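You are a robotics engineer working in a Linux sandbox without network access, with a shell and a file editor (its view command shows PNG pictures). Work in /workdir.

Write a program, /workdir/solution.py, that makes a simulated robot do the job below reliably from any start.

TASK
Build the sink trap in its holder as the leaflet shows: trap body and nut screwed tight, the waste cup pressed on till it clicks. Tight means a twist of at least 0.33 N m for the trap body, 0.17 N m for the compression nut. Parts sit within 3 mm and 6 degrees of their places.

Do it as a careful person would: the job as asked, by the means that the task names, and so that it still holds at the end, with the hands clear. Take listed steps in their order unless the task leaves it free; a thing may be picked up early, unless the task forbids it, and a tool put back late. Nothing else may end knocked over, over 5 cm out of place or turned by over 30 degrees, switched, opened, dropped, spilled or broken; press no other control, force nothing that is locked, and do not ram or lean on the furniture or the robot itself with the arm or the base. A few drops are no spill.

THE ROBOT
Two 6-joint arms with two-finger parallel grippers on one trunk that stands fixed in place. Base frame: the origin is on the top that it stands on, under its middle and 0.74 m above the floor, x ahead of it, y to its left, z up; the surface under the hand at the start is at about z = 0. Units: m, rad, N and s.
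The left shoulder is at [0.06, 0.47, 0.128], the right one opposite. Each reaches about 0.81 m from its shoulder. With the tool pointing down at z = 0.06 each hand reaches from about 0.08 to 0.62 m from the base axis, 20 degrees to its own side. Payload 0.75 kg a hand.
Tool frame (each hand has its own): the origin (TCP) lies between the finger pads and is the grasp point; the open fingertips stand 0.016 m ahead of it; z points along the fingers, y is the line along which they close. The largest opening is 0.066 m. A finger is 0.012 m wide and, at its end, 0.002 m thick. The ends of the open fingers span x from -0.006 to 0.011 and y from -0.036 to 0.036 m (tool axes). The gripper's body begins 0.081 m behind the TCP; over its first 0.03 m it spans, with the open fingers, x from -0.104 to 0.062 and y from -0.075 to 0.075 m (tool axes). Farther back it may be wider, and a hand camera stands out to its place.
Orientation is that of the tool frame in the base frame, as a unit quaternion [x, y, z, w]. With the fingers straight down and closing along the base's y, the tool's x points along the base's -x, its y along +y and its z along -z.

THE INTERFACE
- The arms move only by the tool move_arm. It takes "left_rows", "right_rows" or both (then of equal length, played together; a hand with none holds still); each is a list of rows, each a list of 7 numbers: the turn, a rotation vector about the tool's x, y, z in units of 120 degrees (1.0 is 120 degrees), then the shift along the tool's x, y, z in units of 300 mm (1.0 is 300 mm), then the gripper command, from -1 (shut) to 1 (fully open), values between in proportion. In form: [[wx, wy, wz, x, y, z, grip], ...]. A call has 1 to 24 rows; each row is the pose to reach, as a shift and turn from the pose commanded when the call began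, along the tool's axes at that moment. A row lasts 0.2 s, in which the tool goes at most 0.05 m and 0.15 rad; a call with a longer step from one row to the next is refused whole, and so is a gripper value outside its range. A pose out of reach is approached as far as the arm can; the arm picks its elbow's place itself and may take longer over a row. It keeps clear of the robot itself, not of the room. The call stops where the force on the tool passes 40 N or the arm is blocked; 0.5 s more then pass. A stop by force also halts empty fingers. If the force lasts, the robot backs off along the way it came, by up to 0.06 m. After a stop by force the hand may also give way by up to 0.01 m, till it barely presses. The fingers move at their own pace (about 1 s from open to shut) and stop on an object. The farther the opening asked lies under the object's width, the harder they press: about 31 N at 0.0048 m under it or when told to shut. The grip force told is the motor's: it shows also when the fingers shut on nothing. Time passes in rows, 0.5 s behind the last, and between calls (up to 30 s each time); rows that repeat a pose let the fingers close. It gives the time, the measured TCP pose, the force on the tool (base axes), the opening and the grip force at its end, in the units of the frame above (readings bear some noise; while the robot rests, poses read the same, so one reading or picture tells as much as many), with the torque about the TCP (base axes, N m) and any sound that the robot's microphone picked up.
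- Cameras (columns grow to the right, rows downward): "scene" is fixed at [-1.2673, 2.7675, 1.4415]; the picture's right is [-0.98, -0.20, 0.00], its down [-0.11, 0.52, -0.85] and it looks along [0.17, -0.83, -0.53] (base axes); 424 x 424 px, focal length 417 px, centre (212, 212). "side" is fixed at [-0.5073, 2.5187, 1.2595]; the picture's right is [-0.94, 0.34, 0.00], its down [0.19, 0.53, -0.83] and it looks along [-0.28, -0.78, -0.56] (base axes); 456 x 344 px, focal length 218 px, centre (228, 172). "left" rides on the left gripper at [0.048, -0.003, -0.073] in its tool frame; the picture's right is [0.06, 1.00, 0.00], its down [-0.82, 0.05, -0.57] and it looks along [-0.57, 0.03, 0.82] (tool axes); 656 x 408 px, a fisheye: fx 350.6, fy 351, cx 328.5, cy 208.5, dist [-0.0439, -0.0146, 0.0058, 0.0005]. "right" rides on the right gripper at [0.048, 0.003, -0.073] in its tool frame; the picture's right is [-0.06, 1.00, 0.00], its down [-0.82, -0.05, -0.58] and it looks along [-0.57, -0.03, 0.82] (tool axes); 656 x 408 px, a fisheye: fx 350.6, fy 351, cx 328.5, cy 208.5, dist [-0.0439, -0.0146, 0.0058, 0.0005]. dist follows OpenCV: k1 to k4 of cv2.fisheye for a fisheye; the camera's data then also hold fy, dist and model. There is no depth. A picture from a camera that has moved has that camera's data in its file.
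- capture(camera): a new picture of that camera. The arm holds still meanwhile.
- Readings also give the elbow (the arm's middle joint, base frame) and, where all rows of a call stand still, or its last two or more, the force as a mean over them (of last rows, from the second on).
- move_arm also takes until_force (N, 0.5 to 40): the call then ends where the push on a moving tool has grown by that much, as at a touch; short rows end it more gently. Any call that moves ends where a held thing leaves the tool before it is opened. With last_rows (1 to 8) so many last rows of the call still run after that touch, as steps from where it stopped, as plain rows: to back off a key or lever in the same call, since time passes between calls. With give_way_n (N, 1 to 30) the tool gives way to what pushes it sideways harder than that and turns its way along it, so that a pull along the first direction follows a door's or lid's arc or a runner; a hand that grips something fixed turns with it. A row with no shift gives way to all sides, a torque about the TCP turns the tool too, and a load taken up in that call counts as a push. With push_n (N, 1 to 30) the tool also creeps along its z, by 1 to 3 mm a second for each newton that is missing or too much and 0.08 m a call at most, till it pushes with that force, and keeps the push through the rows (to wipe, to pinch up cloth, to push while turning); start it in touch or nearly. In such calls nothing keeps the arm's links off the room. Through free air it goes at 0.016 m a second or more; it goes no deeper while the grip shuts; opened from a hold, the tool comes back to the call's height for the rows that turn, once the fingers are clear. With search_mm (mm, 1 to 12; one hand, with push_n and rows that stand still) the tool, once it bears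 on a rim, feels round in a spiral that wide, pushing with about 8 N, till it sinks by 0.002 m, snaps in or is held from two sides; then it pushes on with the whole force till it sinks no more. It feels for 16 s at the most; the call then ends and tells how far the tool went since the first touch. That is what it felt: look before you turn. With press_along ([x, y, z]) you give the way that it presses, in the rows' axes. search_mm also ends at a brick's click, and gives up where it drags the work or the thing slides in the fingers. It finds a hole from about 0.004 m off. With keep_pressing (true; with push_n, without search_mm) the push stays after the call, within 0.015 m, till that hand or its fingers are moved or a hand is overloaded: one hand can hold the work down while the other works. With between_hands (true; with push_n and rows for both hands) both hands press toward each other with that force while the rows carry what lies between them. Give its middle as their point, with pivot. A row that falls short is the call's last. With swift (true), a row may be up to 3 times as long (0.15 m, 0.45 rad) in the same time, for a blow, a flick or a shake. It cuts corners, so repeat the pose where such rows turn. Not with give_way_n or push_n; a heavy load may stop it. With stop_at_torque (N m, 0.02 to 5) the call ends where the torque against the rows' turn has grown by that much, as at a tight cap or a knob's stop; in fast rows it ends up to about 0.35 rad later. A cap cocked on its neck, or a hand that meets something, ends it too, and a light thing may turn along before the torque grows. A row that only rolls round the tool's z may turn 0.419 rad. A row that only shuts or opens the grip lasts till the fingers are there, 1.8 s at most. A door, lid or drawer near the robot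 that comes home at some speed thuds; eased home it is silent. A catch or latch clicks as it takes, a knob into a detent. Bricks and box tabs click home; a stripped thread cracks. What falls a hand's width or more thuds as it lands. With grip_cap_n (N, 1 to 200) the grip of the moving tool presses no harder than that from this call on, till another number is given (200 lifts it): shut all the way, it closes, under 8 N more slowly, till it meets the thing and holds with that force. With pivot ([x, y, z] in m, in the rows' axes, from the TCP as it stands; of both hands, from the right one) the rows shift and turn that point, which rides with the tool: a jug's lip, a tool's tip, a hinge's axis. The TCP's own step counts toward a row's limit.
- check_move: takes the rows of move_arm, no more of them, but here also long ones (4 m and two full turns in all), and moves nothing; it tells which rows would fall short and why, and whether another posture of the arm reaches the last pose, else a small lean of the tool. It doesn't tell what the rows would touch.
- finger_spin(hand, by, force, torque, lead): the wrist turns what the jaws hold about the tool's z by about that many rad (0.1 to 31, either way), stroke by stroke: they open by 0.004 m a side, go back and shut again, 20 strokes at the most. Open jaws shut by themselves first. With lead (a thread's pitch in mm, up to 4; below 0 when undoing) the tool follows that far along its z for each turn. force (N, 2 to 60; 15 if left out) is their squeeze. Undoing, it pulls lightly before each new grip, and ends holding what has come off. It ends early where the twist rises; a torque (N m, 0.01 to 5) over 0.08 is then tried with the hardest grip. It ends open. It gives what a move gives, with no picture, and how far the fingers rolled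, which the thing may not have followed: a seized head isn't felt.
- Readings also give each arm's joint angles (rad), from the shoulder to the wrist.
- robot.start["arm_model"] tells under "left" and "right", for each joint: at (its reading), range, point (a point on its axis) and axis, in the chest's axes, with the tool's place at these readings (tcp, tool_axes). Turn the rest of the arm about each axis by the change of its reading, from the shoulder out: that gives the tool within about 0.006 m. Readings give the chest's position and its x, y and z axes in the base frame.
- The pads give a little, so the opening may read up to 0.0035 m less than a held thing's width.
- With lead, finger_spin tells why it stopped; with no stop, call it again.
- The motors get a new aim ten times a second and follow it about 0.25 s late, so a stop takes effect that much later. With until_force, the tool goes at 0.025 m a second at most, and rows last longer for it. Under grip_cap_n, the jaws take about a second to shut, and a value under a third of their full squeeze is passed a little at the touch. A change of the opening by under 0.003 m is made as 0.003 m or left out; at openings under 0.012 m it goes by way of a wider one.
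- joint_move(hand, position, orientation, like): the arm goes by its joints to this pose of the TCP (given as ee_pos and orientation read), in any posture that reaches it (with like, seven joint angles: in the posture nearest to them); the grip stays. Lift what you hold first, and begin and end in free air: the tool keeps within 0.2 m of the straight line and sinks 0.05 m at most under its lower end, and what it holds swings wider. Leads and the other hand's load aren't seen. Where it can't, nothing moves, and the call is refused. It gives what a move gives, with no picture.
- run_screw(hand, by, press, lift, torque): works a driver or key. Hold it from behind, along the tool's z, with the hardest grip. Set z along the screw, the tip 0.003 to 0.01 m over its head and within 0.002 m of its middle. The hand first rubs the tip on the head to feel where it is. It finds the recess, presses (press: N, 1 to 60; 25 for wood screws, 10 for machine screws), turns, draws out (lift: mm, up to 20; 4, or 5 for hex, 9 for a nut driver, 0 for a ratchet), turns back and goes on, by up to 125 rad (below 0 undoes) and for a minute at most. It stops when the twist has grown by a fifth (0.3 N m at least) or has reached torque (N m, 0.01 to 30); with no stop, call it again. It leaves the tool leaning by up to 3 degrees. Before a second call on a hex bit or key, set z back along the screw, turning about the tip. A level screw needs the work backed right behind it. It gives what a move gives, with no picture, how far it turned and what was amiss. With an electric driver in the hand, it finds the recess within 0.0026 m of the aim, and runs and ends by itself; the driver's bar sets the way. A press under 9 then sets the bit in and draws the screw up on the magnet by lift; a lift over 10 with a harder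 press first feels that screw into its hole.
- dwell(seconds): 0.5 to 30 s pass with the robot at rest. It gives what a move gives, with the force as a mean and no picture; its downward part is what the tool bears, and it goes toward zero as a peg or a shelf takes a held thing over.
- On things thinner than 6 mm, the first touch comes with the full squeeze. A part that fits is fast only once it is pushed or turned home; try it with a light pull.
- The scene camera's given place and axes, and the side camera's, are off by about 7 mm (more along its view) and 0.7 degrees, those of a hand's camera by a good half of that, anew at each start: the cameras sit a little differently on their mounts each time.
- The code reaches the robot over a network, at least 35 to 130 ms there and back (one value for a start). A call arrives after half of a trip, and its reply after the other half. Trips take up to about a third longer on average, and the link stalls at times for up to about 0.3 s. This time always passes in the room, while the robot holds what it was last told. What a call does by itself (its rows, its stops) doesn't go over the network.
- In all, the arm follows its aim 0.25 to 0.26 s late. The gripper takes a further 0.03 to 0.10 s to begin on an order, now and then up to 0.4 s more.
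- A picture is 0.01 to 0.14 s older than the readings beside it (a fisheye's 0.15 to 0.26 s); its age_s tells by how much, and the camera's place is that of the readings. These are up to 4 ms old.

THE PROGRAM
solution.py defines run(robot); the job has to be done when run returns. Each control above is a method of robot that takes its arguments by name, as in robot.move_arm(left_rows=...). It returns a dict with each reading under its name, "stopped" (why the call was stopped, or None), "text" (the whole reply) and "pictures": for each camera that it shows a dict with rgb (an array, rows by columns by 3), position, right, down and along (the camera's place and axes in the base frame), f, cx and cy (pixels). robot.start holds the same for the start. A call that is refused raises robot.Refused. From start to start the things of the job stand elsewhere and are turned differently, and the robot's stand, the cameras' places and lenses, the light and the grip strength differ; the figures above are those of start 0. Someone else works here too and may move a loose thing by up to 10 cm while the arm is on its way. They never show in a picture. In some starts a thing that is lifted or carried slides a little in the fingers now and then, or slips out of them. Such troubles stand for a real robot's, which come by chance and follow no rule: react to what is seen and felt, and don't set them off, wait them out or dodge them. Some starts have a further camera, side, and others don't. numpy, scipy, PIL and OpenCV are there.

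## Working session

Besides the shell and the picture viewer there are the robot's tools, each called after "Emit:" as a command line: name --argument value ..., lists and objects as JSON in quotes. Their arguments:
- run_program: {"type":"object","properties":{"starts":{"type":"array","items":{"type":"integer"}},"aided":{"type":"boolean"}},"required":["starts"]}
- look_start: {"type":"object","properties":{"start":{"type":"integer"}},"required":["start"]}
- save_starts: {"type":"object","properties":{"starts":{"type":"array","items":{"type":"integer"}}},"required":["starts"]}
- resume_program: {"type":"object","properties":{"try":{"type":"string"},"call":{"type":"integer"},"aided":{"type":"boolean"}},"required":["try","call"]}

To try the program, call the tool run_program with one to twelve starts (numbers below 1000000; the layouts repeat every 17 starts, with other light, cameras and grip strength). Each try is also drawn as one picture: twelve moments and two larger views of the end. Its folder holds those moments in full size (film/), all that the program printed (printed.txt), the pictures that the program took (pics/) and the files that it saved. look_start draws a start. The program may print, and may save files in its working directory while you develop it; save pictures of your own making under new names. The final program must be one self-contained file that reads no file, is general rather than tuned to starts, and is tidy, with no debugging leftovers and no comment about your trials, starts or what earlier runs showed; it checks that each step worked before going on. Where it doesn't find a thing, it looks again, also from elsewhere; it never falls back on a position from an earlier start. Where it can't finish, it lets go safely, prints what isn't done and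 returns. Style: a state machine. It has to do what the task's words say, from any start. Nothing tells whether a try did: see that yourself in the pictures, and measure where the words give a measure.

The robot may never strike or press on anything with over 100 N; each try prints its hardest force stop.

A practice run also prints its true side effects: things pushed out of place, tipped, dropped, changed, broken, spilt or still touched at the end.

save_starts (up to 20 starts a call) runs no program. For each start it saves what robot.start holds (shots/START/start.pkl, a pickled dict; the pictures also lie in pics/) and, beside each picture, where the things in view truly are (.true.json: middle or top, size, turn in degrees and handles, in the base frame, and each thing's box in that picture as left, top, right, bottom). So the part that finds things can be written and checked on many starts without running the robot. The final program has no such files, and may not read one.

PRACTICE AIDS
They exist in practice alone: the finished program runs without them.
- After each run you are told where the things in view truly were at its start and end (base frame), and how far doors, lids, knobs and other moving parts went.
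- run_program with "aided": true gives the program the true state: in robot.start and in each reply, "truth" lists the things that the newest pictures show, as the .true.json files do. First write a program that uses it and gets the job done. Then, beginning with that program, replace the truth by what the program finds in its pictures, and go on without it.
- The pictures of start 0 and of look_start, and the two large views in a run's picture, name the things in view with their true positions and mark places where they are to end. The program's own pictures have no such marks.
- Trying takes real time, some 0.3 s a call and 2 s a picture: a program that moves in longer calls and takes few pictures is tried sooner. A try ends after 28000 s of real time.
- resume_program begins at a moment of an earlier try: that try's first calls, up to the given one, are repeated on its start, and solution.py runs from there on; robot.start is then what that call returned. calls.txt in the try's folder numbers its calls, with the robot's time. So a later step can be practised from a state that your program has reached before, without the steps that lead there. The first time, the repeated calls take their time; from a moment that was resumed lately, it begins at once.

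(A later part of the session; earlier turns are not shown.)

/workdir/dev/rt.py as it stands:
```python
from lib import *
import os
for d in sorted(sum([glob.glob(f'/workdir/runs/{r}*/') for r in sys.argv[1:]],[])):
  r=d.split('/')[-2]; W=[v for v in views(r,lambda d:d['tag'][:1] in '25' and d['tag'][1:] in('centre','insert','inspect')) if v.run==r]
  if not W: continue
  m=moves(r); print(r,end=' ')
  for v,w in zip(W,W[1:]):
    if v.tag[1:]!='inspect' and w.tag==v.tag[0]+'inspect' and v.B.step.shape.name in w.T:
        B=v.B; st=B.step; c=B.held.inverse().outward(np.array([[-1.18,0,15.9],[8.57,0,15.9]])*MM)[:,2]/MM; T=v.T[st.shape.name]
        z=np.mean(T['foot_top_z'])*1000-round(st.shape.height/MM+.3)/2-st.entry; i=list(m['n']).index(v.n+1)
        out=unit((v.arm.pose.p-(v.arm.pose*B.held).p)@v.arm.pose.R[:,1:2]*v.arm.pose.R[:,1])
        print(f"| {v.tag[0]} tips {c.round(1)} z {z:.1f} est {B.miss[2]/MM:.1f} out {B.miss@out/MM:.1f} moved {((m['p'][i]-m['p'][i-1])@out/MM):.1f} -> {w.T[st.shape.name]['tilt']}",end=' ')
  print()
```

Emit:
run_program --starts '[108,109,110,111,112,113,114,117]' --aided true

```text
start 108: the program ran to its end; ended at 881 s after 760 calls; force stops 0; side effects: none; picture: runs/039_start108/film.png
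truly, at the start (base frame, m): trap holder middle [0.259, 0.074, 0.02], turned -24.0 degrees; trap bowl middle [0.37, 0.404, 0.035], turned -89.0 degrees; sediment catcher middle [0.371, 0.284, 0.034], turned -89.0 degrees; bowl seal middle [0.286, 0.283, 0.015], turned -89.0 degrees; inlet pipe middle [0.39, -0.148, 0.041], turned -84.0 degrees; pipe seal middle [0.306, -0.156, 0.016], turned -84.0 degrees; thrust ring middle [0.226, -0.164, 0.015], turned -84.0 degrees; strainer basket middle [0.324, -0.265, 0.02], turned -84.0 degrees; trap body middle [0.221, 0.411, 0.038], turned 18.0 degrees; compression nut middle [0.101, -0.311, 0.014], turned 93.0 degrees; waste cup middle [0.402, -0.257, 0.024], turned -84.0 degrees; black parts tray middle [0.317, -0.22, 0.008], turned -84.0 degrees; grey parts tray middle [0.296, 0.343, 0.008], turned -89.0 degrees; sink trap leaflet middle [0.597, 0.119, 0.133], turned -95.0 degrees
truly, at the end (base frame, m): trap holder middle [0.259, 0.073, 0.02], turned -24.0 degrees; trap bowl middle [0.259, 0.073, 0.056], turned -146.0 degrees; inlet pipe middle [0.259, 0.073, 0.15], turned -59.0 degrees; pipe seal middle [0.259, 0.073, 0.148], turned -22.0 degrees; thrust ring middle [0.259, 0.073, 0.154], turned -32.0 degrees; strainer basket middle [0.324, -0.265, 0.02], turned -84.0 degrees; trap body middle [0.251, 0.078, 0.11], turned 152.0 degrees; compression nut middle [0.102, -0.31, 0.014], turned 95.0 degrees; waste cup middle [0.402, -0.257, 0.024], turned -84.0 degrees; grey parts tray middle [0.296, 0.343, 0.008], turned -90.0 degrees; yellow t-shirt middle [0.398, -0.526, 0.036], its own corners (two of the hem, then the upper outer ends) [[0.362, -0.47, 0.006], [0.377, -0.509, 0.006], [0.348, -0.604, 0.009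], [0.491, -0.488, 0.005]], the middle of its top edge [0.443, -0.605, 0.013], 25% lying open; black parts tray middle [0.317, -0.22, 0.008], turned -84.0 degrees; washing basket middle [0.41, -0.518, 0.038], turned 180.0 degrees; sink trap leaflet middle [0.597, 0.119, 0.133], turned -95.0 degrees
truly, parts that move: mailer front wall turns from 90 (shut) to 0 (open) degrees: 0 at the start, 0 to 0 on the way, 0 at the end
END 7give_up 760

start 109: the program ran to its end; ended at 1202 s after 1059 calls; force stops 0; side effects: none; picture: runs/039_start109/film.png
truly, at the start (base frame, m): trap holder middle [0.294, 0.005, 0.02], turned 165.0 degrees; trap bowl middle [0.359, 0.309, 0.035], turned -93.0 degrees; sediment catcher middle [0.353, 0.189, 0.034], turned -93.0 degrees; bowl seal middle [0.268, 0.194, 0.015], turned -93.0 degrees; inlet pipe middle [0.336, -0.21, 0.041], turned -96.0 degrees; pipe seal middle [0.251, -0.201, 0.016], turned -96.0 degrees; thrust ring middle [0.172, -0.193, 0.015], turned -96.0 degrees; strainer basket middle [0.247, -0.311, 0.02], turned -96.0 degrees; trap body middle [0.231, 0.3, 0.038], turned -7.0 degrees; compression nut middle [0.17, -0.304, 0.018], turned -96.0 degrees; waste cup middle [0.325, -0.319, 0.024], turned -96.0 degrees; grey parts tray middle [0.281, 0.253, 0.008], turned -93.0 degrees; black parts tray middle [0.25, -0.266, 0.008], turned -96.0 degrees; sink trap leaflet middle [0.552, 0.01, 0.133], turned -89.0 degrees
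truly, at the end (base frame, m): trap holder middle [0.294, 0.005, 0.02], turned 164.0 degrees; trap bowl middle [0.294, 0.005, 0.056], turned -78.0 degrees; inlet pipe middle [0.295, 0.006, 0.15], turned -108.0 degrees; strainer basket middle [0.295, 0.005, 0.208], turned -12.0 degrees; trap body middle [0.286, 0.011, 0.11], turned 146.0 degrees; compression nut middle [0.294, 0.005, 0.147], turned -170.0 degrees; waste cup middle [0.295, 0.006, 0.191], turned -1.0 degrees; grey parts tray middle [0.281, 0.253, 0.008], turned -93.0 degrees; black parts tray middle [0.25, -0.266, 0.008], turned -96.0 degrees; yellow t-shirt middle [0.348, -0.575, 0.036], its own corners (two of the hem, then the upper outer ends) [[0.313, -0.52, 0.006], [0.327, -0.559, 0.006], [0.298, -0.654, 0.009], [0.441, -0.538, 0.005]], the middle of its top edge [0.394, -0.655, 0.013], 25% lying open; washing basket middle [0.36, -0.568, 0.038], turned -180.0 degrees
END 10finish 1059

start 110: the program ran to its end; ended at 1305 s after 1148 calls; force stops 0; side effects: none; picture: runs/039_start110/film.png
truly, at the start (base frame, m): trap holder middle [0.354, -0.003, 0.02], turned -171.0 degrees; trap bowl middle [0.411, 0.312, 0.035], turned -93.0 degrees; sediment catcher middle [0.405, 0.192, 0.034], turned -93.0 degrees; bowl seal middle [0.32, 0.196, 0.015], turned -93.0 degrees; inlet pipe middle [0.377, -0.213, 0.041], turned -96.0 degrees; pipe seal middle [0.292, -0.203, 0.016], turned -96.0 degrees; thrust ring middle [0.213, -0.194, 0.015], turned -96.0 degrees; strainer basket middle [0.287, -0.313, 0.02], turned -96.0 degrees; trap body middle [0.279, 0.442, 0.034], turned 172.0 degrees; compression nut middle [0.21, -0.305, 0.018], turned -96.0 degrees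; waste cup middle [0.364, -0.322, 0.024], turned -96.0 degrees; black parts tray middle [0.29, -0.268, 0.008], turned -96.0 degrees; grey parts tray middle [0.333, 0.256, 0.008], turned -93.0 degrees; sink trap leaflet middle [0.592, 0.021, 0.133], turned -89.0 degrees; yellow t-shirt middle [0.398, -0.576, 0.036], its own corners (two of the hem, then the upper outer ends) [[0.362, -0.52, 0.006], [0.377, -0.559, 0.006], [0.348, -0.654, 0.009], [0.491, -0.538, 0.005]], the middle of its top edge [0.443, -0.655, 0.013], 25% lying open; washing basket middle [0.41, -0.568, 0.038], turned 180.0 degrees
truly, at the end (base frame, m): trap holder middle [0.354, -0.003, 0.02], turned -171.0 degrees; trap bowl middle [0.354, -0.003, 0.056], turned -53.0 degrees; bowl seal middle [0.354, -0.003, 0.073], turned -140.0 degrees; inlet pipe middle [0.355, -0.003, 0.15], turned -62.0 degrees; strainer basket middle [0.355, -0.004, 0.208], turned -15.0 degrees; trap body middle [0.358, -0.012, 0.11], turned -70.0 degrees; compression nut middle [0.354, -0.003, 0.147], turned -180.0 degrees; waste cup middle [0.355, -0.003, 0.191], turned -5.0 degrees; black parts tray middle [0.29, -0.268, 0.008], turned -96.0 degrees; grey parts tray middle [0.333, 0.256, 0.008], turned -93.0 degrees; yellow t-shirt middle [0.398, -0.576, 0.036], its own corners (two of the hem, then the upper outer ends) [[0.362, -0.52, 0.006], [0.377, -0.559, 0.006], [0.348, -0.654, 0.009], [0.491, -0.538, 0.005]], the middle of its top edge [0.443, -0.655, 0.013], 25% lying open; washing basket middle [0.41, -0.568, 0.038], turned 180.0 degrees
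END 10finish 1148

start 111: the program ran to its end; ended at 1152 s after 1027 calls; force stops 0; side effects: none; picture: runs/039_start111/film.png
truly, at the start (base frame, m): trap holder middle [0.32, 0.064, 0.02], turned 77.0 degrees; trap bowl middle [0.394, 0.376, 0.035], turned -93.0 degrees; sediment catcher middle [0.388, 0.256, 0.034], turned -93.0 degrees; bowl seal middle [0.303, 0.26, 0.015], turned -93.0 degrees; inlet pipe middle [0.401, -0.134, 0.041], turned -83.0 degrees; pipe seal middle [0.317, -0.144, 0.016], turned -83.0 degrees; thrust ring middle [0.237, -0.153, 0.015], turned -83.0 degrees; strainer basket middle [0.337, -0.252, 0.02], turned -83.0 degrees; trap body middle [0.258, 0.489, 0.034], turned -115.0 degrees; compression nut middle [0.114, -0.243, 0.014], turned -162.0 degrees; waste cup middle [0.414, -0.243, 0.024], turned -83.0 degrees; black parts tray middle [0.33, -0.208, 0.008], turned -83.0 degrees; sink trap leaflet middle [0.605, 0.055, 0.133], turned -87.0 degrees; grey parts tray middle [0.316, 0.319, 0.008], turned -93.0 degrees
truly, at the end (base frame, m): trap holder middle [0.321, 0.064, 0.02], turned 77.0 degrees; trap bowl middle [0.321, 0.065, 0.056], turned -165.0 degrees; bowl seal middle [0.321, 0.064, 0.073], turned -140.0 degrees; inlet pipe middle [0.321, 0.065, 0.15], turned -65.0 degrees; strainer basket middle [0.32, 0.065, 0.208], turned -28.0 degrees; trap body middle [0.33, 0.064, 0.11], turned -5.0 degrees; compression nut middle [0.321, 0.065, 0.147], turned -4.0 degrees; waste cup middle [0.321, 0.065, 0.191], turned -37.0 degrees; grey parts tray middle [0.316, 0.32, 0.008], turned -93.0 degrees; yellow t-shirt middle [0.398, -0.526, 0.036], its own corners (two of the hem,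 then the upper outer ends) [[0.362, -0.47, 0.006], [0.377, -0.509, 0.006], [0.348, -0.604, 0.009], [0.491, -0.488, 0.005]], the middle of its top edge [0.443, -0.605, 0.013], 25% lying open; black parts tray middle [0.33, -0.208, 0.008], turned -83.0 degrees; washing basket middle [0.41, -0.518, 0.038], turned 180.0 degrees
END 10finish 1027

start 112: the program ran to its end; ended at 1277 s after 1128 calls; force stops 0; side effects: none; picture: runs/039_start112/film.png
truly, at the start (base frame, m): trap holder middle [0.267, 0.024, 0.02], turned -26.0 degrees; trap bowl middle [0.339, 0.333, 0.035], turned -90.0 degrees; sediment catcher middle [0.339, 0.213, 0.034], turned -90.0 degrees; bowl seal middle [0.254, 0.213, 0.015], turned -90.0 degrees; inlet pipe middle [0.324, -0.198, 0.041], turned -91.0 degrees; pipe seal middle [0.239, -0.198, 0.016], turned -91.0 degrees; thrust ring middle [0.159, -0.197, 0.015], turned -91.0 degrees; strainer basket middle [0.244, -0.308, 0.02], turned -91.0 degrees; trap body middle [0.176, 0.357, 0.038], turned 111.0 degrees; compression nut middle [0.167, -0.307, 0.018], turned -91.0 degrees; waste cup middle [0.322, -0.308, 0.024], turned -91.0 degrees; yellow t-shirt middle [0.348, -0.576, 0.036], its own corners (two of the hem, then the upper outer ends) [[0.312, -0.52, 0.006], [0.327, -0.559, 0.006], [0.298, -0.654, 0.009], [0.441, -0.538, 0.005]], the middle of its top edge [0.393, -0.655, 0.013], 25% lying open; washing basket middle [0.36, -0.568, 0.038], turned 180.0 degrees; sink trap leaflet middle [0.512, -0.032, 0.133], turned -89.0 degrees; grey parts tray middle [0.264, 0.273, 0.008], turned -90.0 degrees; black parts tray middle [0.243, -0.263, 0.008], turned -91.0 degrees
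truly, at the end (base frame, m): trap holder middle [0.267, 0.024, 0.02], turned -26.0 degrees; trap bowl middle [0.267, 0.024, 0.056], turned -88.0 degrees; bowl seal middle [0.266, 0.024, 0.073], turned -142.0 degrees; inlet pipe middle [0.267, 0.024, 0.15], turned -99.0 degrees; strainer basket middle [0.266, 0.025, 0.208], turned -4.0 degrees; trap body middle [0.266, 0.015, 0.11], turned -93.0 degrees; compression nut middle [0.267, 0.024, 0.147], turned -145.0 degrees; waste cup middle [0.267, 0.024, 0.191], turned 5.0 degrees; grey parts tray middle [0.264, 0.273, 0.008], turned -90.0 degrees; black parts tray middle [0.243, -0.263, 0.008], turned -91.0 degrees; yellow t-shirt middle [0.348, -0.576, 0.036], its own corners (two of the hem, then the upper outer ends) [[0.312, -0.52, 0.006], [0.327, -0.559, 0.006], [0.298, -0.654, 0.009], [0.441, -0.538, 0.005]], the middle of its top edge [0.393, -0.655, 0.013], 25% lying open; washing basket middle [0.36, -0.568, 0.038], turned 180.0 degrees; sink trap leaflet middle [0.512, -0.032, 0.133], turned -89.0 degrees
END 10finish 1128

start 113: the program ran to its end; ended at 976 s after 860 calls; force stops 0; side effects: none; picture: runs/039_start113/film.png
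truly, at the start (base frame, m): trap holder middle [0.194, -0.049, 0.02], turned -80.0 degrees; trap bowl middle [0.339, 0.263, 0.035], turned -92.0 degrees; sediment catcher middle [0.335, 0.143, 0.034], turned -92.0 degrees; bowl seal middle [0.25, 0.146, 0.015], turned -92.0 degrees; inlet pipe middle [0.334, -0.234, 0.041], turned -89.0 degrees; pipe seal middle [0.249, -0.235, 0.016], turned -89.0 degrees; thrust ring middle [0.169, -0.237, 0.015], turned -89.0 degrees; strainer basket middle [0.258, -0.345, 0.02], turned -89.0 degrees; trap body middle [0.184, 0.265, 0.038], turned 23.0 degrees; compression nut middle [0.173, -0.378, 0.018], turned -41.0 degrees; waste cup middle [0.336, -0.344, 0.024], turned -89.0 degrees; grey parts tray middle [0.262, 0.206, 0.008], turned -92.0 degrees; sink trap leaflet middle [0.55, -0.108, 0.133], turned -95.0 degrees; black parts tray middle [0.255, -0.3, 0.008], turned -89.0 degrees; yellow t-shirt middle [0.348, -0.625, 0.036], its own corners (two of the hem, then the upper outer ends) [[0.313, -0.57, 0.006], [0.327, -0.609, 0.006], [0.299, -0.704, 0.009], [0.441, -0.588, 0.005]], the middle of its top edge [0.394, -0.705, 0.013], 25% lying open; washing basket middle [0.36, -0.618, 0.038], turned -180.0 degrees
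truly, at the end (base frame, m): trap holder middle [0.194, -0.049, 0.02], turned -80.0 degrees; trap bowl middle [0.194, -0.049, 0.056], turned -82.0 degrees; bowl seal middle [0.194, -0.049, 0.073], turned -152.0 degrees; inlet pipe middle [0.194, -0.049, 0.15], turned -100.0 degrees; pipe seal middle [0.194, -0.049, 0.148], turned -19.0 degrees; strainer basket middle [0.258, -0.345, 0.02], turned -89.0 degrees; trap body middle [0.185, -0.049, 0.11], turned 180.0 degrees; compression nut middle [0.173, -0.378, 0.018], turned -41.0 degrees; waste cup middle [0.336, -0.344, 0.024], turned -89.0 degrees; black parts tray middle [0.255, -0.301, 0.008], turned -89.0 degrees; grey parts tray middle [0.262, 0.206, 0.008], turned -92.0 degrees; yellow t-shirt middle [0.348, -0.625, 0.036], its own corners (two of the hem, then the upper outer ends) [[0.313, -0.57, 0.006], [0.327, -0.609, 0.006], [0.299, -0.704, 0.009], [0.441, -0.588, 0.005]], the middle of its top edge [0.394, -0.705, 0.013], 25% lying open; washing basket middle [0.36, -0.618, 0.038], turned -180.0 degrees; sink trap leaflet middle [0.55, -0.108, 0.133], turned -95.0 degrees
END 7give_up 860

start 114: the program ran to its end; ended at 1091 s after 979 calls; force stops 0; side effects: none; picture: runs/039_start114/film.png
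truly, at the start (base frame, m): trap holder middle [0.279, -0.021, 0.02], turned -173.0 degrees; trap bowl middle [0.38, 0.295, 0.035], turned -90.0 degrees; sediment catcher middle [0.38, 0.175, 0.034], turned -90.0 degrees; bowl seal middle [0.295, 0.175, 0.015], turned -90.0 degrees; inlet pipe middle [0.406, -0.233, 0.041], turned -84.0 degrees; pipe seal middle [0.322, -0.243, 0.016], turned -84.0 degrees; thrust ring middle [0.242, -0.251, 0.015], turned -84.0 degrees; strainer basket middle [0.341, -0.351, 0.02], turned -84.0 degrees; trap body middle [0.286, 0.39, 0.034], turned 1.0 degrees; compression nut middle [0.173, -0.366, 0.014], turned -166.0 degrees; waste cup middle [0.418, -0.343, 0.024], turned -84.0 degrees; grey parts tray middle [0.305, 0.235, 0.008], turned -90.0 degrees; black parts tray middle [0.334, -0.307, 0.008], turned -84.0 degrees; sink trap leaflet middle [0.605, -0.019, 0.133], turned -89.0 degrees
truly, at the end (base frame, m): trap holder middle [0.279, -0.021, 0.02], turned -173.0 degrees; trap bowl middle [0.279, -0.021, 0.056], turned -115.0 degrees; bowl seal middle [0.278, -0.021, 0.073], turned -147.0 degrees; inlet pipe middle [0.279, -0.021, 0.15], turned -101.0 degrees; pipe seal middle [0.279, -0.021, 0.148], turned -30.0 degrees; strainer basket middle [0.278, -0.022, 0.208], turned 62.0 degrees; trap body middle [0.274, -0.013, 0.11], turned 125.0 degrees; waste cup middle [0.279, -0.021, 0.191], turned 6.0 degrees; black parts tray middle [0.333, -0.307, 0.008], turned -84.0 degrees; grey parts tray middle [0.305, 0.235, 0.008], turned -90.0 degrees; yellow t-shirt middle [0.398, -0.625, 0.036], its own corners (two of the hem, then the upper outer ends) [[0.363, -0.569, 0.006], [0.377, -0.609, 0.006], [0.349, -0.704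, 0.009], [0.491, -0.588, 0.005]], the middle of its top edge [0.444, -0.705, 0.013], 25% lying open; washing basket middle [0.41, -0.618, 0.038], turned -180.0 degrees
END 10finish 979

start 117: the program ran to its end; ended at 785 s after 920 calls; force stops 0; side effects: none; picture: runs/039_start117/film.png
truly, at the start (base frame, m): trap holder middle [0.384, 0.018, 0.02], turned 17.0 degrees; trap bowl middle [0.418, 0.346, 0.035], turned -87.0 degrees; sediment catcher middle [0.424, 0.226, 0.034], turned -87.0 degrees; bowl seal middle [0.339, 0.222, 0.015], turned -87.0 degrees; inlet pipe middle [0.435, -0.2, 0.041], turned -90.0 degrees; pipe seal middle [0.35, -0.2, 0.016], turned -90.0 degrees; thrust ring middle [0.27, -0.2, 0.015], turned -90.0 degrees; strainer basket middle [0.357, -0.31, 0.02], turned -90.0 degrees; trap body middle [0.329, 0.348, 0.038], turned -125.0 degrees; compression nut middle [0.181, -0.355, 0.014], turned 67.0 degrees; waste cup middle [0.435, -0.31, 0.024], turned -90.0 degrees; black parts tray middle [0.355, -0.265, 0.008], turned -90.0 degrees; grey parts tray middle [0.346, 0.282, 0.008], turned -87.0 degrees; sink trap leaflet middle [0.65, -0.034, 0.133], turned -95.0 degrees
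truly, at the end (base frame, m): trap holder middle [0.384, 0.018, 0.02], turned 17.0 degrees; trap bowl middle [0.384, 0.018, 0.056], turned -166.0 degrees; bowl seal middle [0.384, 0.019, 0.073], turned -134.0 degrees; pipe seal middle [0.384, 0.018, 0.148], turned -40.0 degrees; thrust ring middle [0.384, 0.017, 0.154], turned -49.0 degrees; strainer basket middle [0.357, -0.31, 0.02], turned -90.0 degrees; trap body middle [0.394, 0.021, 0.11], turned 16.0 degrees; compression nut middle [0.181, -0.355, 0.014], turned 67.0 degrees; waste cup middle [0.435, -0.31, 0.024], turned -90.0 degrees; grey parts tray middle [0.346, 0.282, 0.008], turned -87.0 degrees; black parts tray middle [0.355, -0.265, 0.008], turned -90.0 degrees; yellow t-shirt middle [0.448, -0.576, 0.036], its own corners (two of the hem, then the upper outer ends) [[0.412, -0.52, 0.006], [0.427, -0.559, 0.006], [0.398, -0.654, 0.009], [0.541, -0.538, 0.005]], the middle of its top edge [0.493, -0.655, 0.013], 25% lying open; washing basket middle [0.46, -0.568, 0.038], turned 180.0 degrees
END 7give_up 920
```

```bash
cd /workdir && ./e.sh 039 600; cd dev; python3 rt.py 039
```

```text
##### 039_start108 7give745 <3loca254> #255 check_move: every row is in reach #258 check_move: every row is in reach <3pick260> #261 check_move: every row is in reach #262 check_move: every row is in reach #263 check_move: every row is in reach #266 check_move: every row is in reach #268 check_move: every row is in reach #270 check_move: every row is in reach #283 check_move: every row is in reach #284 check_move: every row is in reach <5insp553> inspect .05 64 [-3.6 6.7 2] .3 63 hung .84 16 <6inse633> held .0392 .65 [-.3 -.6 9.8 -.1 13.2 .2] miss [1.4 3.6 -10.2] <7loca660> #661 check_move: every row is in reach #664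 che
##### 039_start109 10fini1058 <1inse141> held .0118 .39 [-3 -.1 12.1 0 5.6 -0] <2insp242> inspect .25 218 [.9 -2.5 11.7] 1.2 -55 hung .69 16 <3loca309> #311 check_move: every row is in reach #314 check_move: every row is in reach <5loca548> #549 check_move: every row is in reach <6loca630> #631 check_move: every row is in reach #634 check_move: every row is in reach <7loca678> #679 check_move: every row is in reach #682 check_move: every row is in reach <7pick684> #685 check_move: every row is in reach #686 check_move: every row is in reach #689 check_move: every row is in reach #691 check_move: every row is in reach #694 
##### 039_start110 10fini1147 <1inse145> held .0118 .49 [-6.3 .4 10.2 -.1 .7 -.1] <2insp235> inspect .3 207 [-.6 .4 11.7] .9 -42 hung .76 16 <3loca302> #303 check_move: every row is in reach #306 check_move: every row is in reach <3tigh411> trap body, tighten: it is not tight yet <5insp709> inspect .06 101 [-3.4 2.8 7.4] 2.3 53 hung .79 14 <6loca749> #750 check_move: every row is in reach <7loca800> #801 check_move: every row is in reach #804 check_move: every row is in reach <7pick806> #807 check_move: every row is in reach #810 check_move: every row is in reach #812 check_move: every row is in reach #813 check_move: ever
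##### 039_start111 10fini1026 <0surv0> #1 head pan, tilt: [.237, 1.077] #2 head pan, tilt: [.237, 1.077] #3 head pan, tilt: [.237, 1.077] #5 head pan, tilt: [.237, 1.077] #7 head pan, tilt: [.237, 1.077] #9 head pan, tilt: [.237, 1.077] #11 head pan, tilt: [.237, 1.077] #12 head pan, tilt: [.237, 1.077] #14 head pan, tilt: [.237, 1.077] #16 head pan, tilt: [.237, 1.077] #18 head pan, tilt: [.237, 1.077] #20 head pan, tilt: [.237, 1.077] #22 head pan, tilt: [.237, 1.077] #24 head pan, tilt: [.237, 1.077] #25 head pan, tilt: [.237, 1.077] #27 head pan, tilt: [.237, 1.077] #29 head pan, tilt: [.237, 1.077] #31 head pan, tilt:
##### 039_start112 10fini1127 <0surv0> #1 head pan, tilt: [.108, .935] #2 head pan, tilt: [.108, .935] #3 head pan, tilt: [.108, .935] #5 head pan, tilt: [.108, .935] #7 head pan, tilt: [.108, .935] #9 head pan, tilt: [.108, .935] #11 head pan, tilt: [.108, .935] #12 head pan, tilt: [.108, .935] #14 head pan, tilt: [.108, .935] #16 head pan, tilt: [.108, .935] #18 head pan, tilt: [.108, .935] #20 head pan, tilt: [.108, .935] #22 head pan, tilt: [.108, .935] #24 head pan, tilt: [.108, .935] #25 head pan, tilt: [.108, .935] #27 head pan, tilt: [.108, .935] #29 head pan, tilt: [.108, .935] #31 head pan, tilt: [.108, .935] #33
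##### 039_start113 7give853 <1loca120> locate .32 170 [.8 -2.5 -1.9 -0 -0 0] 0 <1sear124> search (np.float64(.59), array([312.89, 233.31,   6.23])) <1inse169> held .0119 .43 [-2.4 .2 13.4 .5 7.4 -0] <1insp208> inspect .62 51 [-.9 -4.6 -1.4] 1.6 -17 <2insp259> inspect .45 151 [-.7 -3.1 4.7] 11.5 -60 hung .73 17 <2insp311> inspect .35 202 [.3 -0 10.4] 2.0 -61 hung .78 12 <3loca352> #354 check_move: every row is in reach #357 check_move: every row is in reach <3pick359> #360 check_move: every row is in reach #363 check_move: every row is in reach #365 check_move: every row is in reach #366 check_move: every row is in reach 
##### 039_start114 10fini978 <1inse147> held .0118 .38 [-1.5 -.1 12.3 -.2 7.6 -.2] <3loca239> #240 check_move: every row is in reach #243 check_move: every row is in reach <6loca550> #551 check_move: every row is in reach #554 check_move: every row is in reach <7loca602> #603 check_move: every row is in reach #606 check_move: every row is in reach <7pick608> #609 check_move: every row is in reach #610 check_move: every row is in reach #611 check_move: every row is in reach #614 check_move: every row is in reach #616 check_move: every row is in reach #618 check_move: every row is in reach #621 check_move: every row is in r
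##### 039_start117 7give913 <1inse144> held .0118 .42 [-2 -.1 13.6 .2 8.9 -.1] <3loca236> #237 check_move: every row is in reach #240 check_move: every row is in reach locate .48 523 [.2 -.4 -.1 -0 0 -.5] -125 <7loca589> #590 check_move: every row is in reach #593 check_move: every row is in reach <7pick595> #596 check_move: right hand would fall short: row 1 (row 1: the arm would meet the robot's body; short by .072 m and 1.885 rad; no #597 check_move: right hand would fall short: row 1 (row 1: the arm would meet the robot's body; short by .071 m and 2.129 rad; no #598 check_move: right hand would fall short: row 1 (row
039_start108 | 2 tips [3.4 3.2] z 0.0 est -1.4 out -0.6 moved 0.0 -> 0 | 5 tips [6.2 3.2] z -1.0 est -1.8 out 0.3 moved 0.1 -> 15 
039_start109 | 2 tips [2.2 2.3] z -0.5 est -0.8 out 0.5 moved -0.3 -> 16 | 5 tips [3.8 2.4] z -1.5 est -1.7 out -1.0 moved 2.6 -> 0 
039_start110 | 2 tips [1.4 1.3] z 1.0 est 0.2 out 0.5 moved 0.1 -> 16 | 5 tips [5.9 3.8] z -1.5 est -2.3 out -0.5 moved -0.0 -> 13 
039_start111 | 2 tips [2.9 2.8] z 0.0 est -1.1 out 0.1 moved -0.1 -> 0 | 5 tips [6.6 2.7] z -1.5 est -1.8 out -0.2 moved 4.1 -> 0 
039_start112 | 2 tips [3.5 3.4] z -0.5 est -1.6 out -0.3 moved 0.4 -> 0 | 5 tips [3.7 2.3] z -0.5 est -1.0 out -0.5 moved -0.0 -> 15 
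039_start113 | 2 tips [2.4 2.5] z -0.5 est -1.4 out 0.3 moved -0.1 -> 17 | 5 tips [4.8 4.8] z -3.5 est -4.1 out -0.2 moved 0.1 -> 0 
039_start114 | 2 tips [2.9 2.9] z -1.5 est -1.3 out -0.5 moved -0.0 -> 0 | 5 tips [4.6 4.6] z -3.5 est -3.7 out 0.0 moved 2.0 -> 0 
039_start117 | 2 tips [1.  0.9] z 1.5 est 0.7 out 0.3 moved 0.1 -> 0 | 5 tips [9.1 5.3] z -2.5 est -4.2 out -0.1 moved 0.2 -> 0 
```

```bash
cd /workdir; ls; wc -l src/*; cat e.sh c.sh mk.py; cat dev/hooks.py
```

```text
c.sh
dev
e.sh
mk.py
pics
runs
s.sh
shots
solution.py
src
start0
t.sh
tr.py
  117 src/00_head.py
  279 src/10_arm.py
  141 src/20_shapes.py
  257 src/30_vision.py
  107 src/40_calib.py
  127 src/50_plan.py
  461 src/60_builder.py
 1489 total
#!/bin/bash
# e.sh RUN : only the unusual events
python3 - "$@" <<'P'
import sys,glob,re
for f in sorted(glob.glob(f'/workdir/runs/{sys.argv[1]}*/trace.txt')):
    out=[]; tag=''; last=''
    for l in open(f):
        l=l.strip(); m=re.match(r'== (\d+)(\w+) call (\d+)',l)
        if m: tag=m[1]+m[2][:4]+m[3]; end=m[2]; continue
        w=l.replace('[',' ').replace(']',' ').split()
        if not w or w[0] in('s','view','straddle','hard','tighten','turned') or l.startswith('trap holder ') or 'torque grew' in l or 'snap' in l: continue
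        x=[float(t) for t in w[1:] if re.fullmatch(r'-?[\d.]+(e.\d+)?',t)]
        if w[0]=='held' and tag[1:5]=='inse' and x[1]<.35: continue
        if w[0]=='inspect' and x[0]>.4 and tag[0] in '17' and max(map(abs,x[2:4]))<2.5: continue
        if w[0]=='held' and x[1]>.33 and max(map(abs,x[2:5]))<3 and max(map(abs,x[5:7]))<8: continue
        if w[0]=='locate' and x[0]>.48 and max(map(abs,x[2:5]))<3: continue
        if w[0]=='pick' and x[1]>.45 and max(map(abs,x[3:6]))<2: continue
        if w[0]=='target' and (x[1]<=45 or x[0]<=.5 or x[0]>.4 and max(map(abs,x[2:5]))<1.8): continue
        if w[0]=='miss' and max(map(abs,x[:2]))<2 and x[2]<2.5: continue
        if w[0]=='inspect' and x[0]>.48 and max(map(abs,x[2:4]))<2.5: continue
        if w[0]=='stroke' and max(map(abs,x[:2]))<4 and abs(x[2])<7: continue
        if w[0]=='press' and x[0]<3.5: continue
        l=re.sub(r'\[[^\]]*\]',lambda m:'['+' '.join('%g'%round(float(x),1) for x in m[0][1:-1].split())+']' if re.fullmatch(r'[-\d\. e\[\]+]+',m[0]) else m[0],l)
        out.append((f'<{tag}> ' if tag!=last else '')+re.sub(r'\b0\.','.',l).replace('; the commanded pose is now the measured one','').replace(' move_arm:','')[:130]); last=tag
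    print('#####',f.split('/')[-2],tag,' '.join(out)[:int(sys.argv[2]) if len(sys.argv)>2 else 1000])
P
#!/bin/bash
# c.sh RUN [regex of steps] : compact trace
python3 - "$@" <<'P'
import sys,glob,re
pat=sys.argv[2] if len(sys.argv)>2 else '.'
drop=sys.argv[3] if len(sys.argv)>3 else 'zzz'
for f in sorted(glob.glob(f'/workdir/runs/{sys.argv[1]}*/trace.txt')):
    print('\n#####',f.split('/')[-2],end=''); cur=None; L=[l.strip() for l in open(f)]
    for i,l in enumerate(L):
        if l.startswith(('s ','view ')): continue
        m=re.match(r'== (\d+)(\w+) call (\d+)',l)
        if m:
            if m[1]!=cur and re.fullmatch(pat,m[1]): print(f'\n[{m[1]}]',end='')
            cur=m[1]; l=f'{m[2][:3].upper()}{m[3]}'
        if l.startswith('tighten'): w=l.split(); l=w[3]
        if l.startswith('held'):
            w=l.replace('[',' ').replace(']',' ').split(); t=[float(x) for x in w[3:9]]
            if max(map(abs,t[:3]))<1.7 and max(map(abs,t[3:5]))<3: l='h'+w[2].lstrip('0')
        if cur and re.fullmatch(pat,cur) and not re.match(drop,l):
            l=re.sub(r'\[[^\]]*\]',lambda m:'['+' '.join('%g'%round(float(x),1) for x in m[0][1:-1].split())+']' if re.fullmatch(r'[-\d\. e\[\]+]+',m[0]) else m[0],l)
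            print(' '+re.sub(r'\b0\.','.',l)[:200].replace('; the commanded pose is now the measured one',''),end='')
print()
P
#!/usr/bin/env python3
# usage: mk.py [from=RUN:tag] [stop=tag] [exp=file] [loud=1] | final
import sys,glob,re
o=dict(a.split('=') if '=' in a else (a,1) for a in sys.argv[1:])
src=''.join(open(f).read() for f in sorted(glob.glob('/workdir/src/*.py')))
if 'final' not in o:
    res=None
    if 'from' in o:
        r,t=o['from'].split(':')
        if t.isdigit():
            import pickle
            d=glob.glob(f'/workdir/runs/{r}*/')[0]; f=open(d+'views.pkl','rb')
            while (v:=pickle.load(f))['n']!=int(t): pass
            pickle.dump(dict(v,state=o.get('state')),open(f'/workdir/dev/ck_{r}_{t}.pkl','wb'))
        c=[f'/workdir/dev/ck_{r}_{t}.pkl'] if t.isdigit() else sorted(glob.glob(f'/workdir/runs/{r}*/ck/*_{t}.pkl')+glob.glob(f'/workdir/runs/{r}*/ck/{t}.pkl'),key=lambda p:int(p.split('/')[-1].split('_')[0])); res=c[0]; print('resume',res)
    B=src[src.index('class Builder'):]
    states=sorted(set(n for n in re.findall(r'"(\w+)"',B) if f'    def {n}(self):' in B))
    src+=f"\nRESUME={res!r}; STOP={o.get('stop')!r}; STATES={states}; QUIET={'loud' not in o}\n"+open('/workdir/dev/hooks.py').read()
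    if 'exp' in o: src+=open(o['exp']).read()
else:
    src=''.join(l for l in src.splitlines(True) if not l.strip().startswith('tr('))
compile(src,'s','exec'); open('/workdir/solution.py','w').write(src)

# ======== dev hooks
import pickle,os,sys,traceback
np.set_printoptions(precision=2,suppress=True,linewidth=200)
_BY={s.name:s for s in SHAPES}
def _enc(x):
    if isinstance(x,Pose): return ('#P',x.p,x.R)
    if isinstance(x,Shape): return ('#S',x.name)
    if isinstance(x,Arm): return ('#A',x.name)
    if isinstance(x,Counter): return x
    if isinstance(x,dict): return ('#D',[(_enc(k),_enc(v)) for k,v in x.items()])
    if isinstance(x,(list,tuple)): return ('#L',[_enc(v) for v in x])
    if isinstance(x,View): return None
    return x
def _dec(x,A):
    if not isinstance(x,tuple): return x
    return {'#P':lambda:Pose(x[1],x[2]),'#S':lambda:_BY[x[1]],'#A':lambda:A[x[1]],'#D':lambda:{_dec(k,A):_dec(v,A) for k,v in x[1]},'#L':lambda:[_dec(v,A) for v in x[1]]}[x[0]]()
_TR=open('trace.txt','w'); _print=print
def tr(*a,**k): _print(*a,file=_TR,flush=True,**k)
def print(*a,**k):
    tr(*a,**k)
    if not QUIET: _print(*a,**k)
class _Proxy:
    def __init__(s,r,n,start): s.r=r; s.n=n; s.start=start; s.truth=None; s.clock=0
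    def __getattr__(s,k):
        f=getattr(s.r,k)
        if k=='Refused': return f
        def g(**kw):
            s.n+=1; rep=f(**kw); s.clock=rep.get('clock',s.clock)
            if k=='capture': s.truth=rep.get('truth')
            else:
                extra=[l for l in rep['text'].split('\n') if not l.startswith(('left_','right_','left joints','right joints','clock','chest','hardest','stops so'))]
                if extra: tr('   #%d %s:'%(s.n,k),' | '.join(extra)[:600])
            rep.pop('truth',None)
            return rep
        return g
def run(robot):
    ck=pickle.load(open(RESUME,'rb')) if RESUME else None
    start=ck['start'] if ck else {k:v for k,v in robot.start.items() if k!='pictures'}
    if not ck: start['pictures']={h:{k:v for k,v in robot.start['pictures'][h].items() if k!='rgb'} for h in('left','right')}
    rb=_Proxy(robot,ck['n'] if ck else 0,start); B=Builder(rb); A={a.name:a for a in B.arms}; tag=['']
    os.makedirs('ck',exist_ok=True); VF=open('views.pkl','wb')
    def dump(): return dict(n=rb.n,start=start,B={k:_enc(v) for k,v in B.__dict__.items() if k!='robot' and not callable(v)},A={h:{k:_enc(v) for k,v in a.__dict__.items() if k!='robot'} for h,a in A.items()})
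    if ck:
        for k,v in ck['B'].items(): setattr(B,k,_dec(v,A))
        for h in A:
            for k,v in ck['A'][h].items(): setattr(A[h],k,_dec(v,A))
    look,step=Arm.look,Arm.step
    def look2(a,*r,**k):
        v=look(a,*r,**k); pickle.dump(dict(dump(),tag=tag[0],arm=a.name,pic=v.picture,truth=rb.truth,close=v.close_up),VF); VF.flush()
        if rb.truth and B.done<len(STEPS) and B.places:
            tr('   view',rb.n,[(t['name'][-6:],t['centre'][:2],t['foot_top_z'],t['tilt'],t.get('yaw')) for t in rb.truth if t['name'] in(B.step.shape.name,B.step.onto.name)])
        else: tr('   view',rb.n)
        return v
    def step2(a,goal,frame,*r,**k):
        e=step(a,goal,frame,*r,**k); tr('      s',rb.n,(e/MM).round(1),((a.pose*frame).twist_from(goal)[3:]/DEG).round(1),a.read('wrist_force')); return e
    Arm.look,Arm.step=look2,step2
    play=Arm.play; MF=open('moves.pkl','wb')
    def play2(a,c,**k):
        r=play(a,c,**k); pickle.dump(dict(n=rb.n,t=rb.clock,tag=tag[0],arm=a.name,rows=len(c),qc=a.backward(a.command),q=a.backward(a.reading),qj=a.joints,p=a.pose.p,F=a.read('wrist_force'),T=a.read('wrist_torque'),gap=a.gap,drag=a.drag),MF); MF.flush(); return r
    Arm.play=play2
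    class Stop(BaseException): pass
    def wrapst(name):
        f=getattr(B,name)
        def g():
            tag[0]=f'{B.done}{name}'; tr(f'== {tag[0]} call {rb.n} t {rb.clock}')
            pickle.dump(dict(dump(),state=name),open(f'ck/{rb.n}_{tag[0]}.pkl','wb'))
            if tag[0]==STOP or name==STOP: raise Stop()
            return f()
        g.__name__=name; setattr(B,name,g)
    for name in STATES: wrapst(name)
    try:
        if 'experiment' in globals(): experiment(B,rb)
        elif ck: B.run(ck['state'])
        else: B.run()
    except Stop: pass
    except Exception: _print(traceback.format_exc()[-400:]); tr(traceback.format_exc())
    _print('END',tag[0],rb.n)
```

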